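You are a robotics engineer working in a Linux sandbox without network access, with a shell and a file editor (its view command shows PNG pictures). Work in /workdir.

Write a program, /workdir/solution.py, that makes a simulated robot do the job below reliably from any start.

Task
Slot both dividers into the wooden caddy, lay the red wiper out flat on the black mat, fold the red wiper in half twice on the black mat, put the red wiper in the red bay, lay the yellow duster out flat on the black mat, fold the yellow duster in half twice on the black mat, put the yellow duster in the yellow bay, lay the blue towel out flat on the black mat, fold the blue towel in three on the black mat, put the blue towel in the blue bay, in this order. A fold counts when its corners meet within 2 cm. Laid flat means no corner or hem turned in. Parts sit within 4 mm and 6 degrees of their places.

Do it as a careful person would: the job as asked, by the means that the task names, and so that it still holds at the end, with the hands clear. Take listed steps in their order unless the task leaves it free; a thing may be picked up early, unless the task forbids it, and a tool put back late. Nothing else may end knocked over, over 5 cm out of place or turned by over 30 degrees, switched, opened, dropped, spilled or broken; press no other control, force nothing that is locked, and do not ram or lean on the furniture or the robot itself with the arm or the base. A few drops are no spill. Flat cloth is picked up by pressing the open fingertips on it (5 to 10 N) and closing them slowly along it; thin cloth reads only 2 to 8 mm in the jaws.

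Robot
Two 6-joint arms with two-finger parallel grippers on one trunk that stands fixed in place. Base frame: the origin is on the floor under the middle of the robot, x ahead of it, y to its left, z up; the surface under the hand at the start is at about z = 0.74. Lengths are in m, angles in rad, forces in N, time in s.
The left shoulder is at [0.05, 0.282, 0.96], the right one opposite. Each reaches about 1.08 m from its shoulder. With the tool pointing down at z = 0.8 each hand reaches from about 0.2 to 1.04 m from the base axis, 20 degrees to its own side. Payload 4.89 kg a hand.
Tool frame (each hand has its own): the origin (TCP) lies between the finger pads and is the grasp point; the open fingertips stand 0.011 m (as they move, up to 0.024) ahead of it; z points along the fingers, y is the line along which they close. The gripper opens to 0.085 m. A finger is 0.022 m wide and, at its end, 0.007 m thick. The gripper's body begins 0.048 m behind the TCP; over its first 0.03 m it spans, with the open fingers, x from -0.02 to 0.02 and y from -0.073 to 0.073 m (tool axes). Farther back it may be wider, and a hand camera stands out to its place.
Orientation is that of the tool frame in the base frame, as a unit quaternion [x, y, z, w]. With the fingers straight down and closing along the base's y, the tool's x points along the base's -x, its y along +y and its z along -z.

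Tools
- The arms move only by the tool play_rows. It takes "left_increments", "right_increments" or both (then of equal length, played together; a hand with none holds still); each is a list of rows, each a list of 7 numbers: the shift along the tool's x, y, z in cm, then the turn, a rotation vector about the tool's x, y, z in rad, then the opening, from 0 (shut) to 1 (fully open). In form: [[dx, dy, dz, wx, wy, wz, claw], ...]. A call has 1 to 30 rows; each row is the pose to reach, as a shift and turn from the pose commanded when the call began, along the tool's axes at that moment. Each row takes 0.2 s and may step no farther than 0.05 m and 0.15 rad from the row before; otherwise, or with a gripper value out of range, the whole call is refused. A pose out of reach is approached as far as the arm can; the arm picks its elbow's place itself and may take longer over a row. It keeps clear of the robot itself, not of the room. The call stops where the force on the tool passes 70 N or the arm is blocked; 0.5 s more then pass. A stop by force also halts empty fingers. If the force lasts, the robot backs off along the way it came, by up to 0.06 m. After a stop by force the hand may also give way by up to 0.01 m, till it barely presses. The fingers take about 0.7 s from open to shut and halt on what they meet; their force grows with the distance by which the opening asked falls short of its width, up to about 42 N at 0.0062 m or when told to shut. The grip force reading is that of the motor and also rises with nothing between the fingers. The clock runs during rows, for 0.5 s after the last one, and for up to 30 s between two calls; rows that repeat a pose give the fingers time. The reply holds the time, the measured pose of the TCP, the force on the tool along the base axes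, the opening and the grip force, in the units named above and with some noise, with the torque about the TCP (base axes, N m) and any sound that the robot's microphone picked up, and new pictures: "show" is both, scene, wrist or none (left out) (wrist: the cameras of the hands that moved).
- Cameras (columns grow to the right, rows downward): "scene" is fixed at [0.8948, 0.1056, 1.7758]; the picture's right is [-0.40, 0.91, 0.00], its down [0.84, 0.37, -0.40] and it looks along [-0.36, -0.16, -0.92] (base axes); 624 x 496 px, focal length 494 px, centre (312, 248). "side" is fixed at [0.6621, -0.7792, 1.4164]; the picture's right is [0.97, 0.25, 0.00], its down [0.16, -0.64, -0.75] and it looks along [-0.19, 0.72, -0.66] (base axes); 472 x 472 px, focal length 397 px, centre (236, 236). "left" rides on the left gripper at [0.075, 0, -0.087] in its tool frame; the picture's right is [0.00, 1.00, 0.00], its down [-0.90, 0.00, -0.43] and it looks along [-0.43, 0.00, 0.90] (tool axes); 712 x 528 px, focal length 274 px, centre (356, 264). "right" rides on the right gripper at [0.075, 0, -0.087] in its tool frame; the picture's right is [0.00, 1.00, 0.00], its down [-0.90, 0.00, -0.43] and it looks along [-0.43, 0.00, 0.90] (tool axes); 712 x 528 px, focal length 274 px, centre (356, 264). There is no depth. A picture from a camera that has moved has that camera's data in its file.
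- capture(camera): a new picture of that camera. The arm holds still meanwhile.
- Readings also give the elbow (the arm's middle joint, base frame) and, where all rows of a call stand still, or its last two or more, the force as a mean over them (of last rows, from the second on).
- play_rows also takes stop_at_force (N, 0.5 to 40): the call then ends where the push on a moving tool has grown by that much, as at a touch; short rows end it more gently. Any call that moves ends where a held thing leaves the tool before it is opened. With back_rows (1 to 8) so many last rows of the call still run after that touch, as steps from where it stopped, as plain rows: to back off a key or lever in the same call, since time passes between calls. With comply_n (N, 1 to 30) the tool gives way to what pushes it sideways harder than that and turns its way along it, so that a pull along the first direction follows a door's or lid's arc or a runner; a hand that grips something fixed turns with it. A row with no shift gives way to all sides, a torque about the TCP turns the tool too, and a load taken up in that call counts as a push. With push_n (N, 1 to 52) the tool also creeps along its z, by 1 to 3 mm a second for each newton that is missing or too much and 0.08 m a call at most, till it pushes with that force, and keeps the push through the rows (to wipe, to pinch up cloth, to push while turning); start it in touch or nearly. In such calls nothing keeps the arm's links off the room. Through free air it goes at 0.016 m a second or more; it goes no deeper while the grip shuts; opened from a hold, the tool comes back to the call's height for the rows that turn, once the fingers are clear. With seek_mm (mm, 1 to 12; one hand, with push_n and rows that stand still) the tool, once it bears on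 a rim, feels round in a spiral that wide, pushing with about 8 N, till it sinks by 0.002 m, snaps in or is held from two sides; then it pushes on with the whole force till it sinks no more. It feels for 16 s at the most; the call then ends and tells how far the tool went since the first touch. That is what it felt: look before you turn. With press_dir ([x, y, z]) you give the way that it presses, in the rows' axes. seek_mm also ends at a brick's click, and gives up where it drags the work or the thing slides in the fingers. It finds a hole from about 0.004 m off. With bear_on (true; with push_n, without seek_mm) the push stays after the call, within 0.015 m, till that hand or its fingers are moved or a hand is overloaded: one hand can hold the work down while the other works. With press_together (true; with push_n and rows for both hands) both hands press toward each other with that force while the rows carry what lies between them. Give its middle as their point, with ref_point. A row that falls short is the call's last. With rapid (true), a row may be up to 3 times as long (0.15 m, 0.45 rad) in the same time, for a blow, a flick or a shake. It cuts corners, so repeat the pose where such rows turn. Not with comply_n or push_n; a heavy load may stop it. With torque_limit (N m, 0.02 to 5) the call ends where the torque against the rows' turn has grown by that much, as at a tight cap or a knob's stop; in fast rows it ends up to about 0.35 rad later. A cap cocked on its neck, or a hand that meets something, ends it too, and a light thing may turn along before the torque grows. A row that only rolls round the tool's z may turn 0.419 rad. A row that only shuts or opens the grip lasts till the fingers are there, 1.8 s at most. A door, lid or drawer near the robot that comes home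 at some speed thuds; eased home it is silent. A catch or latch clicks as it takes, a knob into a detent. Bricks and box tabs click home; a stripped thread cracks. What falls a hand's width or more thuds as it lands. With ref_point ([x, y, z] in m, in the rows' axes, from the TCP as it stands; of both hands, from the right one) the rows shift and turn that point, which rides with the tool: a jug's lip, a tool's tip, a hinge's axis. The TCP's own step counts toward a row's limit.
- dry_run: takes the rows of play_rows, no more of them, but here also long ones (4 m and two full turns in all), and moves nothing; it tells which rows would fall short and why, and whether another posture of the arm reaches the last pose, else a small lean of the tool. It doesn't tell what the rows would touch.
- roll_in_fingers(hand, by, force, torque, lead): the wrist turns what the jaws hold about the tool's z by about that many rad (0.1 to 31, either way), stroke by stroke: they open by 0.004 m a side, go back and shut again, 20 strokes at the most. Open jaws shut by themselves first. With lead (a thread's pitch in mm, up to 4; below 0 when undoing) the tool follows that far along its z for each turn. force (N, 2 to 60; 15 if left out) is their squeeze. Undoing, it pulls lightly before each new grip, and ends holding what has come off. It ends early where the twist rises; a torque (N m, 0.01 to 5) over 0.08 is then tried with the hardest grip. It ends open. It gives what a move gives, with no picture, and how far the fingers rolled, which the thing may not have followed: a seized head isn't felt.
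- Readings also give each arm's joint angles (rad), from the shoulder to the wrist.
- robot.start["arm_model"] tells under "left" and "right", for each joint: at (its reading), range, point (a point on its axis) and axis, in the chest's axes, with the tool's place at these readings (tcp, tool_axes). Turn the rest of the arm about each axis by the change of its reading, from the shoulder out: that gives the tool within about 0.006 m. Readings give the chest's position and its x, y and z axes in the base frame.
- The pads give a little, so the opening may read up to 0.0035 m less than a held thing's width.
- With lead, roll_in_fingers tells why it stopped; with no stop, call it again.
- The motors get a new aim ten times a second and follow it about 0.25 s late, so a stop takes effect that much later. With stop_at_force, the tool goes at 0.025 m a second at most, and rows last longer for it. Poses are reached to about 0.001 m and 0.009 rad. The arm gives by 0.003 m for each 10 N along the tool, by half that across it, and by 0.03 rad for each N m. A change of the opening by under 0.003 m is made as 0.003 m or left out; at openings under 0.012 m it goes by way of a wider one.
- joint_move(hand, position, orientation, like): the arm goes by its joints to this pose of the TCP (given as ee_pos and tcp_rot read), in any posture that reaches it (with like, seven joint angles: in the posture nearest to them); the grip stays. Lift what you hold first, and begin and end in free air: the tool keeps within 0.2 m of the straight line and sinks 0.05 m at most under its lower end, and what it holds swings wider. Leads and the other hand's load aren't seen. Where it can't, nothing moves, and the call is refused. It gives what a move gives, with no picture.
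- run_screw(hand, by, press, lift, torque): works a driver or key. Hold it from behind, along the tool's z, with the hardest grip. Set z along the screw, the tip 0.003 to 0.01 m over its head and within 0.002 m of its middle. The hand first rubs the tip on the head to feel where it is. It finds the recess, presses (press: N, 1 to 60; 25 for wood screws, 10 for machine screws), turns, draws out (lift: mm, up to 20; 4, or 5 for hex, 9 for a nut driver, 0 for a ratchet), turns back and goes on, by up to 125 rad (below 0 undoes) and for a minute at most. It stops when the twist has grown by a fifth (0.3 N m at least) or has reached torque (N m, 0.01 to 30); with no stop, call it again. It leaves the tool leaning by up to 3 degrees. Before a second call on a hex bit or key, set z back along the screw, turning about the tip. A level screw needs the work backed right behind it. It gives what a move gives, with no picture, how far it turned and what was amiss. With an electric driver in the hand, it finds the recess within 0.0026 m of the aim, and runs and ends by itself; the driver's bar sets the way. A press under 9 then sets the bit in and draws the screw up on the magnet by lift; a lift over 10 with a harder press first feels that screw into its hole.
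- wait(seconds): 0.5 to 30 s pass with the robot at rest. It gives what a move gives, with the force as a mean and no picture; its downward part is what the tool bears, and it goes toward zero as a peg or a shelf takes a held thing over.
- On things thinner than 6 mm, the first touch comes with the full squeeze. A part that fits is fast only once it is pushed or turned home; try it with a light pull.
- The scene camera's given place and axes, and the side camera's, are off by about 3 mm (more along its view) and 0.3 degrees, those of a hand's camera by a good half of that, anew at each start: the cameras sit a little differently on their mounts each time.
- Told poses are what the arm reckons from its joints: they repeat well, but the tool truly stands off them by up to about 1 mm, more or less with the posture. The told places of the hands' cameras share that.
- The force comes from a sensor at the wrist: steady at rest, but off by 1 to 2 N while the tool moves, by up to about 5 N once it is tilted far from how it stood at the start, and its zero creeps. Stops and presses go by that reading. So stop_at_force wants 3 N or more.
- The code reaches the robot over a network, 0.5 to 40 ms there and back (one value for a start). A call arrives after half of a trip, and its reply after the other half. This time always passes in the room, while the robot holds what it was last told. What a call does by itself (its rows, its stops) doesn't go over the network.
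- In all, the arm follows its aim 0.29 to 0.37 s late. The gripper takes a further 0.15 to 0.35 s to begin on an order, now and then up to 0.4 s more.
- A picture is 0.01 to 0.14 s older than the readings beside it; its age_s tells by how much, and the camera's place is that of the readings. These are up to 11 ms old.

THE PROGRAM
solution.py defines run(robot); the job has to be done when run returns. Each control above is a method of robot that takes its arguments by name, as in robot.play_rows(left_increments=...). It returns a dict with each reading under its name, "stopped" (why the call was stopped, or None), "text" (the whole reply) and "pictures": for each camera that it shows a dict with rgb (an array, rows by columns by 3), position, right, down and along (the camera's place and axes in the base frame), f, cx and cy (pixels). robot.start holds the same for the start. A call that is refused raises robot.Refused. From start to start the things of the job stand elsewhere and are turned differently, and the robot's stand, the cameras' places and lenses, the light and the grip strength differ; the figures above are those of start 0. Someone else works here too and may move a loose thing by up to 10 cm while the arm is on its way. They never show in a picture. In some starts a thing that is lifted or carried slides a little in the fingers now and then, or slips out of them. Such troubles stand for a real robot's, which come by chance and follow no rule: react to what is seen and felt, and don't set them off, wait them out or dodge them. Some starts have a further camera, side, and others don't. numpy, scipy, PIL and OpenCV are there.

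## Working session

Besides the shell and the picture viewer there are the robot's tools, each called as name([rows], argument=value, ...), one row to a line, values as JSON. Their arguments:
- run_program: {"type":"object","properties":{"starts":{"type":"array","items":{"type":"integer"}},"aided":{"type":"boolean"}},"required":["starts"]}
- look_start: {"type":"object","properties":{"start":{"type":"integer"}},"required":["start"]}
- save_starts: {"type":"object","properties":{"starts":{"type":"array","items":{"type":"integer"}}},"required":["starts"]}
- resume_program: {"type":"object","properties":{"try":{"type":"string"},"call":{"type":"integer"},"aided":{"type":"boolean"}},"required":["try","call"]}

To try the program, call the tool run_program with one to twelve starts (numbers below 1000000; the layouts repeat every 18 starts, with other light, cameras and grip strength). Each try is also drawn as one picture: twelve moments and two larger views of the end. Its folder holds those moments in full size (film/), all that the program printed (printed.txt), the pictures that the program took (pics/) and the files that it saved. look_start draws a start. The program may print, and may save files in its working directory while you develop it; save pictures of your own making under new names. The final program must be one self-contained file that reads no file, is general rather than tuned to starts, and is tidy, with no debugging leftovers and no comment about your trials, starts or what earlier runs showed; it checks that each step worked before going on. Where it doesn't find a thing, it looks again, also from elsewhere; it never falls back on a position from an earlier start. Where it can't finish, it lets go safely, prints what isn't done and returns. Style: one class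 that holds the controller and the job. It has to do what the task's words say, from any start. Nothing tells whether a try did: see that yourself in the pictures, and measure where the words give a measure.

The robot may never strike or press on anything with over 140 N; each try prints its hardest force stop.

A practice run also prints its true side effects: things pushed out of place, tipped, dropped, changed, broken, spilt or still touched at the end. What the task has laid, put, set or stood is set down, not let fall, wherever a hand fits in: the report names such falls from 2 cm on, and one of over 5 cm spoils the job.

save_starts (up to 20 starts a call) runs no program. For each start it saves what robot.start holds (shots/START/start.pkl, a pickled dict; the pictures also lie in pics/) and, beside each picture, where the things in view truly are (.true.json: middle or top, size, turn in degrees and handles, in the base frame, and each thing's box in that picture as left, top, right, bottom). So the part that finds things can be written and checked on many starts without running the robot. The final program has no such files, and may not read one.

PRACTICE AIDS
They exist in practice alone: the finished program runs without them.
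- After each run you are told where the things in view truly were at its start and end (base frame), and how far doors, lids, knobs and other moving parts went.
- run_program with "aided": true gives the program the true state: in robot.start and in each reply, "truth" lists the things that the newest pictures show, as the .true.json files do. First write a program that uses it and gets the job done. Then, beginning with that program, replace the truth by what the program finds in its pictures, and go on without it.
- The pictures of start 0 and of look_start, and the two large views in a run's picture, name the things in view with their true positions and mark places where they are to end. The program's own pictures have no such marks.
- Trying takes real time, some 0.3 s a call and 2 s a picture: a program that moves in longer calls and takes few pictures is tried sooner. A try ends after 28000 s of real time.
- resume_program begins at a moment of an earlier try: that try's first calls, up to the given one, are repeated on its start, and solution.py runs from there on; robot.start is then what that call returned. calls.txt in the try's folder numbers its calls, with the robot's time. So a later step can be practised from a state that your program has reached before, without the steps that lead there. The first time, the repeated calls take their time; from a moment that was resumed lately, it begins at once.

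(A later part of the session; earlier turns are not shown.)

```bash
cd /workdir; cat src/p6.py src/p8.py src/x97.py src/e77.py; cat dev/v.sh src/build.py
```

```text
    # ------------------------------------------------------------------ folding

    def ridge_grips(self, quad, share, inset, give=0.0):
        """Grips for both hands on the line that lies a share of the way in from a quad's first side."""
        first, second = (quad[i] + share * (quad[3 - i] - quad[i]) for i in (0, 1))
        line = self.unit(second - first)
        out = -self.left_of(line)
        return {hand: dict(grip, out=out, give=-out * give)
                for hand, grip in self.abreast(first + line * inset, second - line * inset).items()}

    def take(self, grips, gap, layers=1):
        self.stage(grips)
        if not self.pinch(grips, gap, layers):
            self.put_back(grips)
            raise RuntimeError("a pinch came up empty")

    def lay_flap(self, grips, point, way, height=0.006):
        """Set a pinched ridge down with its flap pointing ahead, and draw it flat."""
        path = ((-0.005, 0.04, -0.55), (0.008, 0.023, -0.55), (0, height, -0.45), (0, height, 0))
        grips = self.trail(grips, point, way, path, step=0.015)
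        self.spy('down')  #D
        self.release(grips, 0.07)

    def set_crease(self, quad, insets):
        """Pat a quad's first side flat, at pairs of places that lie these distances in from its ends."""
        line = self.unit(quad[1] - quad[0])
        first, second = quad[:2] + self.left_of(line) * 0.006
        for near, far in insets:
            grips = self.abreast(first + line * near, second - line * far)
            self.stage(grips)
            self.press(grips, 8)
            self.rise()
        self.leave()

    def trail_down(self, grips, roll):
        """Trail the two flaps that hang from a held ridge down onto the mat together, and let go."""
        self.spy('air')  #D
        path = ((-0.13, 0.125), (-0.08, 0.092), (-0.03, 0.06), (0.015, 0.028), (0.065, 0.01), (0.09, 0.005))
        self.let_go(self.trail(grips, self.mat[:2], AHEAD, [(*point, roll) for point in path]))

    def fold_in_half(self, quad):
        """Pinch up the flat cloth's middle line, which runs like the quad's first side, and hang the cloth from it."""
        grips = self.ridge_grips(quad, 0.5, 0.014)
        self.stage(grips)
        self.gather(grips, 0.056, 0.018, 1)
        self.close_on(grips, 0.004)
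        turn, start = self.wrap(np.pi / 2 - self.heading(grips["left"]["point"] - grips["right"]["point"])), self.middle(grips)
        grips = self.carry({hand: dict(grip, out=AHEAD) for hand, grip in grips.items()},
                           [(start - AHEAD * 0.03, turn, 0.06, -0.2), (self.mat[:2] - AHEAD * 0.1, turn, 0.1, -0.2),
                            (self.mat[:2] - AHEAD * 0.13, turn, 0.14, 0)])
        self.tauten(0.02)
        self.trail_down(grips, 0.5)

    def fold_again(self, quad):
        """Fold a halved cloth the same way. Its creased end is taken first, which starts an arch at its open end."""
        grips = self.ridge_grips(quad, 0.5, 0.014)
        creased, loose = ({hand: dict(grips[hand], pitch=0.0)} for hand in HANDS)
        self.stage(creased)
        self.gather(creased, 0.054, 0.018, 2)
        creased["left"]["pitch"] = -0.5
        self.close_on(creased, 0.005)
        pos, rot, _ = self.hold_at("right", loose["right"], 0.09)
        self.move({"right": [(pos - [0, 0.1, 0], rot), pos]}, **BRISK)
        self.gather(loose, 0.084, 0.03, 2)
        self.close_on(loose, 0.012)
        self.trail_down(self.lift({**creased, **loose}, self.mat[:2] - AHEAD * 0.13, 0.14), 0.55)

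    def fold_in_three(self, quad):
        """Pinch up the line a third of the way in from a quad's first side and lay it on the opposite side."""
        grips = self.ridge_grips(quad, 1 / 3, 0.025)
        self.take(grips, 0.054)
        start, end = self.middle(grips), quad[2:].mean(0)
        way, reach = self.unit(end - start), self.distance(start, end) / 2 - 0.014
        path = [(reach * (1 - np.cos(angle)), 0.008 + 0.06 * np.sin(angle), 0.1 * angle) for angle in np.linspace(0, np.pi, 9)[2:]]
        self.let_go(self.trail(grips, start, way, path, step=0.02))

    def let_go(self, grips):
        """Open a little and draw the fingers off ahead, so that the held crease falls forward."""
        self.spy('down')  #D
        routes = {}
        for hand, grip in grips.items():
            opened = self.pos[hand] + UP * 0.003
            routes[hand] = [(None, None, 0.016), opened, opened, opened, opened + self.at(grip["out"] * 0.035, 0.012),
                            opened + self.at(grip["out"] * 0.04, 0.06)]
        self.move(routes, step=0.02)
        self.leave(grips)

    def folded(self, colour, size):
        """The quad of a folded cloth, its first side facing ahead, if it has this size and clean edges."""
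        outline = self.look_at_cloth(colour, (0.11, 0, 0.19))
        flaws = self.survey(colour, outline)
        sides = np.linalg.norm(flaws["quad"] - np.roll(flaws["quad"], -1, 0), axis=1)
        self.judge(sides, flaws)  #D
        if np.abs(sides - np.tile(size, 2)).max() > 0.022 or flaws["astray"] > 0.02:
            raise RuntimeError(f"the corners of the {colour} cloth do not meet")
        return flaws["quad"]

    # ------------------------------------------------------------------ stowing

    def draw_into_bay(self, grips, colour, length, path):
        """Lift a cloth that hangs this long and trail it over the near wall of its bay, from which the path is reckoned."""
        x, y, size, _ = PATCHES[colour]
        wall, way = self.placed(self.caddy, (x - size / 2 - 0.01, y)), self.toward(self.caddy[2])
        out = grips["right"]["out"]
        start, turn = self.middle(grips), self.wrap(self.heading(way) - self.heading(out))
        self.carry(grips, [(start - out * length * back, 0, length * up + over)
                           for back, up, over in ((0.1, 0.5, 0), (0.7, 1, 0), (0.8, 1, 0.065))], step=0.03)
        grips = self.carry(grips, [(wall - way * 0.02, turn, length + over, 0.45) for over in (0.065, 0.025)], beat=SWING)
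        self.spy('air')  #D
        return self.trail(grips, wall, way, path)

    def stow_packet(self, colour, quad):
        """Take a twice folded cloth by both ends of its last crease and draw it into its bay."""
        share = 1 - 0.122 / self.distance(quad[:2].mean(0), quad[2:].mean(0))
        grips = {hand: dict(grip, roll=0.1) for hand, grip in self.ridge_grips(quad, share, 0.016, give=0.019).items()}
        self.take(grips, 0.042, 3)
        path = ((0.02, 0.105, 0.45), (0.07, 0.06, 0.35), (0.11, 0.02, 0.15), (0.135, 0.008, 0.1))
        self.let_go(self.draw_into_bay(grips, colour, 0.107, path))

    def stow_strip(self, colour, quad):
        """Take a cloth that is folded in three by one end and draw it along its bay."""
        quad = quad if self.distance(*quad[:2]) < self.distance(*quad[1:3]) else self.facing(quad, -np.pi / 2)
        end, out = quad[:2].mean(0), self.unit(quad[:2].mean(0) - quad.mean(0))
        length = 2 * self.distance(end, quad.mean(0))
        grips = {"right": dict(point=end - out * length / 6, out=out, yaw=self.heading(out) + np.pi / 2, pitch=0.0, give=-out * 0.014)}
        self.take(grips, 0.058, 3)
        drop = 0.75 * length
        grips = self.draw_into_bay(grips, colour, drop, ((0.04, drop - 0.01, 0.2), (0.15, 0.1, 0), (0.24, 0.05, -0.2)))
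        way = self.toward(self.caddy[2])
        self.lay_flap(grips, self.middle(grips) + way * 0.02, way, 0.01)

    # ------------------------------------------------------------------ the job

    def put_away(self, colour):
        """Lay a cloth out flat, fold it and put it in its bay."""
        outline = self.lay_flat(colour)
        self.note('RES', 'flat', int(self.robot.clock))  #D
        side = CLOTHS[colour][0]
        if colour == "blue":
            quad = max((self.facing(self.fit_quad(outline), heading) for heading in (np.pi, -np.pi / 2)),
                       key=lambda quad: self.distance(*quad[:2]) + self.distance(*quad[2:]))
            heading = self.heading(quad[0] - quad[3])
            size = (CLOTHS[colour][1], side / 3)[::1 if np.cos(heading) < -0.7 else -1]
            self.fold_in_three(quad)
            self.set_crease(self.facing(self.folded(colour, size), heading), [(0.02, 0.02)])
            self.stow_strip(colour, self.folded(colour, size))
        else:
            self.fold_in_half(self.facing(self.fit_quad(outline), 0), 1)
            self.set_crease(self.folded(colour, (side, side / 2)), [(0.02, 0.088), (0.088, 0.02)])
            self.fold_in_half(self.facing(self.folded(colour, (side, side / 2)), np.pi / 2), 2)
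            self.stow_packet(colour, self.folded(colour, (side / 2, side / 2)))
NAR=.022; HT=.009; BACK=-.2; RR=.3
class E(Dbg):
    def stagepic(s,grips):
        if len(grips)==2: s.spy('st'); s.picture('right')
    def gather(s,grips,gap,narrowed,layers): Dbg.gather(s,grips,gap,NAR if gap>.08 else narrowed,layers)
    def close_on(s,grips,h): Dbg.close_on(s,grips,HT if h==.012 else h)
    def trail_down(s,grips,roll):
        s.spy('air')
        path=((-0.13,0.125),(-0.08,0.092),(-0.03,0.06),(0.015,0.028),(0.065,0.01),(0.09,0.005))
        grips=s.trail(grips,s.mat[:2],AHEAD,[(*p,roll) for p in path]+[(0.09,0.005,0),(0.09,0.004,BACK),(0.09,0.004,BACK),(0.09,0.005,0)])
        s.spy('down')
        s.move({h:[(None,None,0.024)]*4+[s.pos[h]+UP*0.04] for h in grips},step=0.02); s.leave()
    def stow_packet(s,colour,quad):
        share=1-0.107/s.distance(quad[:2].mean(0),quad[2:].mean(0))
        grips={h:dict(g,roll=RR) for h,g in s.ridge_grips(quad,share,0.016).items()}
        s.stage(grips)
        s.move({h:[s.hold_at(h,dict(g,point=g['point']+g['out']*.008),z-s.retreat(.05),.05) for z in (0.06,0.02,0.001,0.001)] for h,g in grips.items()})
        s.stagepic(grips)
        s.move({h:[s.hold_at(h,dict(g,point=g['point']+g['out']*a),z,gap) for a,z,gap in ((.005,.001,.03),(.005,.001,.03),(.002,.001,.016),(.002,.001,.016),(0,.003,0.),(0,.003,0.))] for h,g in grips.items()},may_slip=True)
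        s.stagepic(grips); s.lifts(grips)
        s.let_go(s.draw_into_bay(grips,colour,0.107,((0.02,0.105,0.5),(0.07,0.06,0.5),(0.11,0.02,0.45),(0.13,0.008,0.35))))
    def folded(s,colour,size):
        s.outline=o=s.look_at_cloth(colour,(0.11,0,0.19)); f=s.survey(colour,o)
        s.judge(np.linalg.norm(f['quad']-np.roll(f['quad'],-1,0),axis=1),f); return f['quad']
def run(robot):
    r,s=resumed(robot,E); c=s.colour; side=.255
    try:
        s.fold_again(s.facing(s.folded(c,(side,side/2)),np.pi/2))
        q=s.folded(c,0); s.stow_packet(c,q); s.inbay()
    except Exception: r.log(traceback.format_exc())
class E(Dbg):
    def lay_flat(s,colour):
        o=Dbg.lay_flat(s,colour); s.robot.cap=min(max(s.robot.cap,s.robot.clock+150),CAP+130); return o
def run(robot):
    k=startno(robot); r=Rec(robot); s=E(r); r.cap=CAP
    try:
        s.find_mat(); s.find_caddy()
        for name in SLOTS if DIV(k) else ():
            try: s.gauge_caddy(); s.note('RES',s.slot_divider(name),int(r.clock))
            except RuntimeError as e: s.note('TROUBLE',e); s.go('right',gap=0.03); s.rise(height=0.2); break
        for colour in ORDER(k):
            s.colour=colour
            while True:
                try: s.put_away(colour); s.inbay(); s.note('RES','stowed',int(r.clock)); break
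                except RuntimeError as e: s.set_down(e)
    except TimeUp: pass
    except Exception: r.log(traceback.format_exc())
cd /workdir; python3 src/build.py $1; shift; for a in "$@"; do echo "$a" >> solution.py; done
import sys,glob
parts=''.join(open(f).read() for f in sorted(glob.glob('/workdir/src/p[0-8].py')))
if len(sys.argv)>1:
    out=parts+open('/workdir/src/dbg.py').read()+''.join(open('/workdir/src/'+f).read() for f in sys.argv[1].split('+'))
else:
    out=''.join(l for l in (parts+open('/workdir/src/p9.py').read()).splitlines(True) if not l.rstrip().endswith('#D'))
compile(out,'solution.py','exec')
open(sys.argv[2] if len(sys.argv)>2 else '/workdir/solution.py','w').write(out)
```

```bash
cd /workdir; cat src/dbg.py
```

```text
import os, pickle, time, traceback
NAMES={'red':'red wiper','yellow':'yellow duster','blue':'blue towel'}
class TimeUp(BaseException): pass
class Rec:
    cap=1e9
    def __init__(s, r):
        s.r=r; s.start=r.start; s.Refused=r.Refused; s.f=open('log.txt','w'); s.n=0; s.T={}; s.take(r.start); s.clock=r.start.get('clock',0)
    def take(s,rep):
        for x in rep.get('truth') or []: s.T[x['name']]=x
    def log(s,*a):
        print(*a,file=s.f,flush=True)
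    def __getattr__(s,name):
        def call(**kw):
            if s.clock>s.cap: raise TimeUp
            try: rep=getattr(s.r,name)(**kw)
            except Exception as e:
                s.log('REFUSED',name,e); raise
            s.n+=1; s.take(rep); s.clock=rep.get('clock',s.clock)
            o={k:v for k,v in kw.items() if 'incre' not in k}
            line=f"#{s.n} {s.clock:.1f} {name if name!='play_rows' else ''}{o if o else ''}"
            for h in ('left','right'):
                if (h+'_increments' in kw or name=='wait' or kw.get('hand')==h) and h+'_ee_pos' in rep:
                    line+=f" | {h[0].upper()} {rep[h+'_ee_pos']} F{rep[h+'_wrist_force']} o{rep[h+'_opening']*1000:.1f}".replace(', ',',')
            if rep.get('stopped'): line+=' STOP '+str(rep['stopped'])[:110]
            extra=[l for l in rep.get('text','').split('\n') if not l.startswith(('clock','left_','right_','chest','left joints','right joints','stopped in','stops so far'))]
            if extra and name!='capture': line+=' TXT '+' / '.join(extra)[:300]
            s.log(line)
            for c,p in (rep.get('pictures') or {}).items():
                q=dict(p); q['rgb']=cv2.imencode('.png',p['rgb'])[1]
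                pickle.dump({'pic':q,'truth':rep.get('truth')},open(f'c{s.n:03d}_{c}.pkl','wb'))
            return rep
        return call
class Dbg(CaddyJob):
    tag=''
    def note(s,*a):
        s.robot.log('  *',*[np.round(x,4).tolist() if isinstance(x,(np.ndarray,float)) else x for x in a])
    def stagepic(s,grips): pass
    def px(s,p): return tuple(int(round(x)) for x in ((np.array(p[:2])-s.view[1])*1000)[::-1])
    def draw(s,c,colour):
        im=np.ascontiguousarray(s.view[0][...,::-1]*255).clip(0,255).astype(np.uint8); t=s.robot.T.get(NAMES[colour]); s.lasttag=tag=s.tag; s.tag=''; s.colour=colour
        if c is not None:
            for p in c[::3]: cv2.circle(im,s.px(p),0,(255,255,255))
            for k in s.corners(c):
                if k['doubt']<4: cv2.putText(im,f"{k['doubt']:.1f}",s.px(k['point']-s.unit(sum(k['sides']))*0.02-[0,0.015]),0,0.6,(0,255,0),2,cv2.LINE_AA)
            tag+=f' A{s.area(c)*1e4:.0f}'
        if t:
            for i,p in enumerate(t['own_corners']):
                cv2.circle(im,s.px(p),3,(255,255,0),-1); cv2.putText(im,str(i),s.px(p),0,0.6,(255,255,0),2,cv2.LINE_AA)
            tag+=f" {t['lies_open']*100:.0f}%"
            s.note('truth',colour,t['lies_open'],t['top_z'],t['own_corners'])
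        s.note('SEE',colour,tag)
        cv2.putText(im,f"{s.robot.n}{tag}",(5,40),0,0.65,(0,255,255),2,cv2.LINE_AA)
        s.im=im; s.imname=f'v{s.robot.n:03d}.jpg'; cv2.imwrite(s.imname,im)
    def mark(s,text,grips):
        for g in grips:
            for w in(1,-1):
                f=g['point']+w*0.024*g['out']; n=s.left_of(g['out'])*0.011; cv2.line(s.im,s.px(f-n),s.px(f+n),(255,0,255),4)
        cv2.putText(s.im,text,(115,540),0,1.2,(255,0,255),3); cv2.imwrite(s.imname,s.im); s.note('ACT',text)
    def hung(s,view,pic,colour,top,across,found):
        s.colour=colour
        im=np.ascontiguousarray(view.transpose(1,0,2)[::-1,::-1,::-1]*255).clip(0,255).astype(np.uint8); P=lambda q:(int(round(210-q[0]*1000)),int(round(-q[1]*1000)))
        for c in found[:1]:
            for q in c[::4]: cv2.circle(im,P(q),0,(0,0,0))
        t=s.robot.T.get(NAMES[colour]); u=s.unit((top-pic['position'])[:2])
        for i,p in enumerate(t['own_corners'] if t else []):
            d=np.array(p)-pic['position']; q=pic['position']+d*((top-pic['position'])[:2]@u)/(d[:2]@u)-top
            c=(255,255,0) if (np.array(p)-top)[:2]@u<0 else (255,0,255); cv2.circle(im,P((q@across,q[2])),2,c,-1); cv2.putText(im,str(i),P((q@across,q[2])),0,0.5,c,1,cv2.LINE_AA)
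        if t: s.note('HANG',top,s.yaw(s.rot['left']),s.yaw(s.rot['right']),t['own_corners'])
        if s.tag: s.note('SEE',colour,s.tag)
        im=im[90:400,105:315].copy(); cv2.putText(im,f'{s.robot.n}{s.tag}',(2,14),0,0.5,(0,255,0),1,cv2.LINE_AA); s.tag=''
        s.imname=f'h{s.robot.n:03d}.jpg'; cv2.imwrite(s.imname,im)
    def aimed(s,hand,p,target):
        if 'seen' in target:
            f,q=target['seen']; im=cv2.imread(f); cv2.circle(im,(int(105-q[0]*1000),int(-90-q[1]*1000)),10,(0,200,0),2); cv2.imwrite(f,im)
        s.note('ACT',('Sh' if 'seen' in target else 'Lo')+f"{np.linalg.norm(target['point'])*1000:.0f}")
        return
        pic=s.picture(hand); T=np.array(s.robot.T[NAMES[s.colour]]['own_corners']); i=np.linalg.norm(T-p,axis=1).argmin()
        s.note('RES',i,np.round(s.spin(-s.yaw(s.rot[hand])).apply(T[i]-p)*1000).astype(int))
        im=pic['rgb'][...,::-1].copy(); cv2.circle(im,tuple(s.project(pic,p).astype(int).tolist()),6,(0,255,0),2)
        for q in T: cv2.circle(im,tuple(np.clip(s.project(pic,q),-99,999).astype(int).tolist()),3,(255,255,0),-1)
        cv2.imwrite(f'h{s.robot.n:03d}.jpg',im[::-1,::-1][60:460,206:506])
    way=np.array([1.,0])
    def offs(s):
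        if not s.robot.T: return ''
        t=s.robot.T[NAMES[s.colour]]; T=np.array(t['own_corners']); D=np.linalg.norm(T[:,None]-T[None],axis=2)*1000; air=t['top_z']>0.84
        Q=np.c_[-T[:,2] if air else T[:,:2]@-s.way,T[:,:2]@s.left_of(-s.way)]*1000; f=lambda v:'%d,%d'%tuple(np.round(v))
        if s.colour=='blue' or D.max()<150: txt=' '.join(f(q-Q.mean(0)) for q in Q)+('' if s.colour=='blue' or air else f' ={D.max():.0f}')
        else: txt=' '.join(f'{i}{j}:'+f(Q[i]-Q[j]) for i,j in (((0,1),(3,2)) if D[0,1]<D[0,3] else ((0,3),(1,2))))
        return txt+('' if air else f" h{(t['top_z']-0.744)*1000:.0f}")
    def spy(s,tag,way=None):
        if way is not None: s.way=way
        if not s.robot.T: return
        for cam in ('left','right','scene'):
            s.robot.T.pop(NAMES[s.colour],0); s.picture(cam)
            if NAMES[s.colour] in s.robot.T: return s.note('FOLD',tag,s.offs())
    def hem(s,ends):
        t=s.robot.T.get(NAMES[s.colour]); e=''
        if t: T=np.array(t['own_corners']); T=T[np.argsort(T[:,2])[:2]]; e=f'/{s.distance(*T)*1000:.0f} e{s.distance(T.mean(0),np.mean(ends,0))*1000:.0f}'
        s.note('FOLD',f'hem a{(np.mean(ends,0)-s.mat[:2])[0]*1000:.0f} s{s.distance(*ends)*1000:.0f}{e}')
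    def close(s,pic,c,txt):
        im=np.ascontiguousarray(s.top_view(pic,c,0.165,0.0005)[...,::-1]*255).clip(0,255).astype(np.uint8)
        for p in s.robot.T[NAMES[s.colour]]['own_corners'] if s.robot.T else []:
            cv2.circle(im,tuple(int(x) for x in ((p[:2]-c[:2]+0.165)*2000)[::-1]),3,(255,255,0),-1)
        cv2.putText(im,txt,(5,650),0,1,(0,255,255),2,cv2.LINE_AA); cv2.imwrite(f'f{s.robot.n:03d}.jpg',im)
    def judge(s,sides,flaws):
        s.note('FOLD','Q'+'/'.join('%d'%x for x in sides*1000)+f" a{flaws['astray']*1000:.0f}"+s.lasttag,s.offs()); os.remove(s.imname)
        s.close(s.view[2],s.at(flaws['quad'].mean(0),s.mat[2]+0.003),s.offs())
    def inbay(s):
        c=s.at(s.placed(s.caddy,PATCHES[s.colour]),FLOOR); s.move({'left':[s.aside('left')]},**BRISK); pic=s.look_from('right',c+[0.03,0,0],TABLE+0.22)
        s.note('FOLD','BAY'+s.tag,s.offs()); s.tag=''; s.close(pic,c,s.offs())
    def held(s,tag):
        txt=tag+' F%.0f'%s.force('right')[2]
        if s.robot.T:
            s.picture('right'); pos=s.measured('right')[0]; t=min((s.robot.T[n+' divider'] for n in SLOTS if n+' divider' in s.robot.T),key=lambda t:s.distance(t['centre'],pos))
            txt+=' '+','.join('%.0f'%x for x in (t['centre']-pos)*1000)+f" t{t['tilt']} z{(t['foot_top_z'][0]-0.7)*1000:.0f}"
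        s.note('RES',txt)
STARTS=[[0.5426, 0.2492, 1.0047], [0.5435, 0.1382, 1.0821], [0.6012, 0.3192, 1.0434], [0.5409, 0.1473, 1.0404], [0.5166, 0.2174, 1.0913], [0.6286, 0.2641, 1.0818], [0.6659, 0.305, 1.0062], [0.5519, 0.0977, 1.0902], [0.6188, 0.2939, 1.0737], [0.5923, 0.3202, 1.0646], [0.6824, 0.3433, 1.0726], [0.5719, 0.2745, 1.0612], [0.5277, 0.1916, 1.0394], [0.5976, 0.3557, 0.9914], [0.5326, 0.1744, 1.0662], [0.5139, 0.2244, 1.0403], [0.658, 0.2508, 1.086], [0.598, 0.4542, 1.0277]]
def startno(robot): return int(np.argmin(np.linalg.norm(np.array(STARTS)-robot.start['left_ee_pos'],axis=1)))
def resumed(robot,E):
    r=Rec(robot); s=E(r); s.picture('left'); s.picture('scene'); s.mat=np.array(r.T['black mat']['top']); s.caddy=np.r_[r.T['wooden caddy']['centre'][:2],0]
    s.colour=min((c for c in NAMES if NAMES[c] in r.T),key=lambda c:s.distance(r.T[NAMES[c]]['centre'],s.mat)); return r,s
```

```bash
cd /workdir; ls | head -30; ls tries 2>/dev/null | tail -5; for n in 089 090 091 092 093 094 095 096 097; do python3 dev/folds.py $n; done; cat dev/folds.py; cat dev/sum.py
```

```text
dev
pics
runs
shots
solution.py
src
start0
1: Q256/129/252/126 a3 01:2,3 32:0,-1 h9 | air 1,-2 2,-3 2,1 -4,4 | down -3,1 3,-5 3,2 -2,3 =10 h27 | Q128/130/130/131 a3 o3.2 o3.2 -4,1 2,-5 2,2 -2,3 =10 h17 | air 12,-1 8,-2 -1,-1 -19,3 | down 3,0 5,-4 3,0 -10,4 =17 h30 | BAY o4.9/2.9 2,0 6,-4 2,0 -10,4 =18 h26
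9: Q257/129/256/128 a3 01:5,-1 32:2,-2 h10 | air -6,6 10,-2 2,10 -6,-14 | down -8,1 14,-13 4,8 -12,4 =31 h31 | Q131/137/123/127 a5 o0.0 o5.6 -7,1 14,-13 5,8 -11,5 =31 h29 | air -4,16 10,-20 18,-26 -24,30 | down -7,16 6,-20 21,-22 -19,24 =64 h44 | BAY o3.2/2.8 -7,16 6,-20 21,-21 -19,24 =63 h42
9: Q257/129/256/128 a3 01:5,-1 32:2,-2 h10 | air -10,6 8,-8 6,0 -4,2 | down -13,6 8,-11 6,1 -1,3 =27 h33 | Q127/132/132/134 a4 o4.0 o4.0 -13,6 8,-11 6,1 -1,3 =27 h23 | air -13,6 17,-16 14,-3 -17,13 | down -4,4 10,-12 10,-2 -16,9 =34 h29 | BAY o3.6/2.8 -4,5 10,-12 10,-1 -15,9 =33 h27
9: Q257/129/256/128 a3 01:5,-1 32:2,-2 h10 | air -21,14 -11,6 20,-10 12,-10 | down -28,16 -12,8 22,-10 18,-14 =55 h32 | Q126/127/144/151 a17 o4.0 o4.0 -21,22 -10,11 18,-15 14,-17 =54 h19
9: Q257/129/256/128 a3 01:5,-1 32:2,-2 h10 | air -5,12 13,-10 10,-2 -18,0 | down -4,0 17,-17 8,8 -22,8 =46 h54 | Q125/134/133/131 a16 o3.6 o5.2 -6,1 15,-18 8,7 -17,11 =43 h31
9: Q257/129/256/128 a3 01:5,-1 32:2,-2 h10 | air -4,2 4,-4 2,1 -2,1 | down -7,2 6,-6 3,2 -2,4 =15 h33 | Q128/131/129/132 a3 o3.6 o4.0 -8,1 6,-7 2,2 0,3 =15 h25
9: Q257/129/256/128 a3 01:5,-1 32:2,-2 h10 | air -4,2 7,-7 1,1 -4,3 | down -4,0 8,-9 0,3 -4,6 =20 h33 | Q126/130/133/136 a6 o3.2 o4.0 -5,0 8,-9 1,3 -4,5 =19 h19 | st -5,1 8,-9 1,3 -3,5 =18 h24 | st -2,1 10,-8 4,2 -12,6 =27 h31 | air 16,-10 10,-9 -3,5 -23,15 | down 12,-7 8,-9 -2,5 -18,12 =35 h33 | BAY o6.8/4.4 13,-4 10,-6 -5,1 -19,9 =35 h21
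9: Q257/129/256/128 a3 01:5,-1 32:2,-2 h10 | air -5,3 8,-7 2,0 -4,3 | down -6,1 10,-9 0,3 -4,5 =21 h33 | Q126/130/131/138 a7 o4.4 o4.0 -6,2 10,-9 1,3 -4,5 =20 h20 | st -6,3 7,-10 1,2 -3,4 =18 h27 | air 0,10 6,-14 2,-6 -8,9 | r -5,12 4,-14 5,-4 -4,6 =28 h35 | r -6,12 4,-14 5,-4 -4,6 =29 h34 | down -6,12 4,-14 5,-4 -4,6 =29 h31 | BAY o6.4/2.4 -7,16 8,-9 4,-7 -6,1 =29 h39
9: Q257/129/256/128 a3 01:5,-1 32:2,-2 h10 | air -2,1 4,-4 2,1 -4,3 | down -12,0 4,-4 4,2 4,3 =17 h39 | Q127/131/128/130 a1 o4.4 o4.0 -12,0 4,-4 4,2 4,2 =17 h14 | st -12,0 4,-4 4,2 4,2 =17 h14 | st -8,-1 8,-6 0,3 -1,3 =17 h20 | air 3,-9 16,-6 -6,6 -12,9 | down 2,-3 14,-6 -7,5 -8,5 =25 h23 | BAY o10.8/9.6 2,-3 14,-6 -7,5 -8,4 =25 h18
import sys,glob
for r in sorted(glob.glob('/workdir/runs/'+sys.argv[1]+'*'),key=lambda r:int(r.split('start')[1])):
    print(r.split('start')[1]+':',' | '.join(l[9:].strip() for l in open(r+'/log.txt') if l.startswith('  * FOLD')))
import sys,glob
for r in sorted(glob.glob('/workdir/runs/'+sys.argv[1]+'*'),key=lambda r:int(r.split('start')[1])):
    out=[]
    for l in open(r+'/log.txt'):
        l=l.rstrip()
        if l.startswith('  * SEE'): out.append(' '.join(w for w in l.split()[3:] if w[0]!='A' or '%' not in l))
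        elif l.startswith('  * ACT'): out.append('|'+l[8:])
        elif l.startswith(('  * TROUBLE','  * RES')): out.append('['+l[4:130].replace('RES ','')+']')
        elif not l.startswith(('#',' ','Traceback')): out.append(l[:150])
    print(r.split('start')[1]+':',' '.join(out))
```

```bash
cd /workdir; python3 dev/sum.py 078; python3 dev/folds.py 078; ls runs/097*/ ; grep -h "left the tool" runs/0[2-9]*/log.txt | cut -c1-50 | wc -l; for r in runs/030*; do grep -B2 "left the tool" $r/log.txt | head -3 | cut -c1-220; done
```

```text
0: 22% |S o4.4 |Lo180 n1.6 d180 F2 |Lo280 n1.6 d298 F2 |Sh251 n0.0 |Sh251 n0.0 |Lo338 n1.6 d344 F3 |Sh232 n2.0 d225 F2 80% |P o2.4/8.4 d173 F2 97% |s4:21 98% |s0:7
1: 26% |S o2.3 |Sh225 n1.6 d221 F0 b-103 98% |s4:11 98% |s0:8 99% [flat 96] o2.0/2.3 d232 F1 50% 50% o7.9/4.0 28% [stowed 198] 33% |S o2.9 |Sh242
3: 30% |S o3.8 |Lo281 n2.1 d265 F3 |Sh211 n1.8 d176 F2 88% |P o2.8/2.8 d174 F3 92% |W 33% |S [TROUBLE stopped in row 7 (left hand): the force on the tool passed its limit at 70 N (the readings are from after the stop); t] ! 33% |S o32.9 [TROUBLE the cloth slipped out of the hand] ! 33% |S o32.9 [TROUBLE the cloth slipped out of the hand] ! 33% |S [TROUBLE stopped in row 7 (left hand): the force on the tool passed its limit at 70 N (the readings are from after the stop); t] ! 33% |S [TROUBLE stopped in row 8 (left hand): the force on the tool passed its limit at 70 N (the readings are from after the stop); t] ! 33% |S [TROUBLE stopped in row 8 (left hand): the force on the tool passed its limit at 70 N (the readings are from after the stop); t] ! 33% |S
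4: 30% |S o1.9 |Lo284 n1.6 d313 F2 |Sh236 n8.0 d219 F2 70% |P o1.9/9.0 d172 F1 84% |W |W |W |W |W |W 77% |F o2.6/2.6 d156 F2 77% |P o1.9/1.9 d184 F2 97% |s2:16
6: 25% |S o6.5 |Sh231 n2.4 d204 F3 b76 54% |S o2.4 |Sh240 n1.6 d204 F2 b105 75% |P o2.9/2.4 d159 F1 95% |s5:17 99% [flat 170] o3.2/4.0 d234 F1 47% 47% o4.3/5.6 24% [stowed 272] 35% |S o1.9 |Sh239
7: 23% |S o2.0 |Sh189 n2.0 d167 F6 b42 55% |S o2.4 |Sh219 n2.0 d194 F0 b-168 66% |P o2.0/2.8 d144 F2 72% |P o2.4/2.4 d185 F3 97% |s2:8 98% |P o2.4/2.4 d184 F3 86% |W |W
8: 26% |S o2.9 |Sh230 n0.0 |Sh230 n0.0 |Lo325 n1.5 d316 F1 |Sh244 n2.4 d230 F2 74% |P o3.5/2.9 d157 F2 85% |s3:32 85% |s0:29 85% |s3:28 86% |s4:18 84% |s2:21 84% |s0:29 84% |P
9: 21% |S o4.0 |Lo251 n1.6 d273 F2 |Sh192 n9.6 d192 F1 97% |s3:23 99% |s4:9 100% [flat 134] o2.8/2.8 d232 F1 51% 50% o4.0/6.4 27% [stowed 233] 23% |S o1.6 |Sh237
10: 30% |S o4.5 |Lo270 n1.6 d271 F3 |Sh216 n2.4 d186 F1 50% |S o1.9 |Sh242 n1.9 d244 F2 b-16 80% |P o2.4/7.7 d160 F4 91% |W 41% |S o1.9 |Sh231
15: 20% |S o0.0 21% |S o1.6 |Sh187 n2.3 d198 F1 b-14 95% |P o2.8/2.8 d173 F1 97% |s5:16 97% |s3:11 99% |s0:9 98% |s2:9 99% [flat 165] o2.8/2.8 d233 F-0 50% 50% o3.2/4.4 27% [stowed 262] 20% |S o2.8 |Lo263 n1.2 d284 F2
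16: 30% |S o2.5 |Sh216 n1.7 d190 F2 b166 95% |P o2.5/2.0 d171 F2 95% |W 97% |s0:13 98% |s5:12 100% [flat 144] o2.5/2.8 d230 F2 48% 48% o3.1/3.1 25% [stowed 245] 27% |S o2.5 |Sh226
17: 25% |S o2.9 |Sh229 n2.3 d200 F2 b136 76% |P o2.9/3.2 d186 F2 85% |P o2.3/3.2 d186 F2 95% |s0:32 97% |s5:14 98% [flat 153] o2.9/3.2 33% 33% [stowed 220] 20% |S o3.2 |Sh199 n2.3 d165 F5 b-167 49% |S o2.3 |Sh224
0: 
1: air 01:1,2 32:0,1 | down 01:2,3 32:0,-1 h30 | Q256/129/253/126 a3 o2.0/2.3 d232 F1 01:2,3 32:0,-1 h9 | Q256/129/252/126 a3 01:2,3 32:0,-1 h8 | air -4,1 21,-25 -4,11 -14,14 | down -4,9 -1,-40 6,14 -1,16 =56 h24 | Q123/134/148/123 a11 o7.9/4.0 -4,9 -2,-40 6,14 -1,16 =56 h20 | air 9,12 15,-26 3,-2 -27,16 | down 5,12 8,-32 7,2 -20,18 =58 h32 | BAY o5.2/3.2 5,11 5,-33 8,2 -19,19 =57 h31
3: 
4: 
6: air 03:2,-1 12:-2,2 | down 03:6,2 12:4,2 h19 | Q260/117/257/121 a4 o3.2/4.0 d234 F1 03:6,2 12:4,1 h15 | Q261/117/257/118 a4 03:6,3 12:2,3 h13 | air -3,2 -3,0 2,1 4,-3 | down 3,4 -11,2 0,-1 7,-4 =19 h34 | Q115/133/125/132 a3 o4.3/5.6 3,4 -10,2 0,-2 7,-4 =18 h21 | air -12,1 8,-3 2,4 2,-2 | down 0,3 0,-1 -1,2 2,-3 =6 h32 | BAY o4.8/4.3 0,3 0,-1 -1,2 2,-3 =6 h23
7: 
8: 
9: air 01:3,-1 32:2,-1 | down 01:5,-1 32:3,-2 h30 | Q257/129/256/128 a3 o2.8/2.8 d232 F1 01:5,-1 32:2,-2 h10 | Q256/128/256/127 a3 01:5,-1 32:2,-1 h8 | air -6,3 10,-12 2,2 -6,6 | down -12,4 10,-13 4,2 -2,6 =27 h24 | Q131/123/129/132 a7 o4.0/6.4 -12,4 10,-14 4,2 -2,6 =28 h22 | air 5,-3 10,-12 -3,4 -12,10 | down 0,-1 8,-9 -2,5 -4,6 =19 h28 | BAY o4.0/9.2 0,-1 8,-9 -3,5 -4,6 =19 h23
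10: 
15: air 01:0,5 32:5,3 | down 01:1,3 32:7,4 h30 | Q257/127/259/128 a4 o2.8/2.8 d233 F-0 01:1,3 32:8,3 h12 | Q257/128/258/126 a4 01:1,2 32:8,4 h11 | air -5,4 -2,2 11,-10 -3,5 | down -10,6 -4,2 12,-10 2,2 =27 h31 | Q126/129/133/138 a9 o3.2/4.4 -11,6 -4,2 13,-10 2,2 =28 h18 | air 8,5 -4,12 7,-16 -11,-2 | down 2,8 -6,10 10,-16 -6,-2 =31 h29 | BAY o3.2/3.7 2,8 -6,10 10,-16 -6,-4 =31 h21
16: air 03:2,-2 12:0,3 | down 03:0,-1 12:-4,1 h19 | Q253/114/251/115 a3 o2.5/2.8 d230 F2 03:0,-1 12:-3,0 h15 | Q253/114/251/115 a4 03:0,-1 12:-3,0 h14 | air -4,4 11,-8 -3,7 -3,-3 | down -4,4 12,-10 0,7 -6,-2 =21 h31 | Q108/128/130/140 a11 o3.1/3.1 -5,4 12,-10 -1,7 -7,-2 =22 h16 | air 0,5 9,-10 -21,14 13,-10 | down -5,5 12,-12 -13,12 5,-6 =35 h38 | BAY o2.8/2.8 -4,4 12,-12 -12,14 4,-6 =35 h33
17: down -12,135 51,124 13,-136 -51,-123 h35 | Q276/72/282/94 a12 o2.9/3.2 -11,137 51,124 13,-136 -53,-124 h27 | Q280/71/279/94 a10 -14,137 50,126 16,-137 -54,-126 h26 | air -84,-27 -96,25 88,35 92,-32 | down -112,-24 -108,30 112,33 108,-38 h38 | BAY o4.9 -125,-24 -113,32 121,32 117,-40 h34
c001_left.pkl
c002_scene.pkl
c004_left.pkl
c018_left.pkl
c020_left.pkl
c024_left.pkl
c027_left.pkl
c028_right.pkl
c030_left.pkl
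c031_right.pkl
c035_left.pkl
c037_left.pkl
c042_right.pkl
calls.txt
f004.jpg
f024.jpg
f042.jpg
film
film.png
log.txt
pics
printed.txt
solution.py
25
#29 38.4 {'stop_at_force': 4} | R [0.8032,-0.2635,0.793] F[0.2,-0.1,-0.3] o26.5
#30 39.9  | R [0.8031,-0.2635,0.7929] F[0.2,-0.1,-0.3] o5.9
#31 41.5  | R [0.8029,-0.2636,0.8516] F[0.1,0.3,-0.1] o0.0 STOP stopped in row 4 (right hand): the held thing left the tool; the commanded pose is now the measured one
#28 38.2  | R [0.7513,-0.3012,0.7928] F[-0.1,1.0,0.8] o5.9
#29 39.7  | R [0.751,-0.301,0.851] F[0.6,1.3,-1.2] o5.9
#30 42.0  | R [0.484,-0.335,0.8511] F[1.0,0.6,0.9] o0.0 STOP stopped in row 9 (right hand): the held thing left the tool; the commanded pose is now the measured one
#25 34.6 {'stop_at_force': 4} | R [0.805,-0.2699,0.7929] F[-0.4,0.1,0.2] o25.6
#26 36.1  | R [0.8049,-0.2698,0.7928] F[-0.3,0.2,0.2] o6.1
#27 37.4  | R [0.8048,-0.2691,0.8508] F[-0.3,-0.2,-0.9] o0.0 STOP stopped in row 4 (right hand): the held thing left the tool; the commanded pose is now the measured one
```

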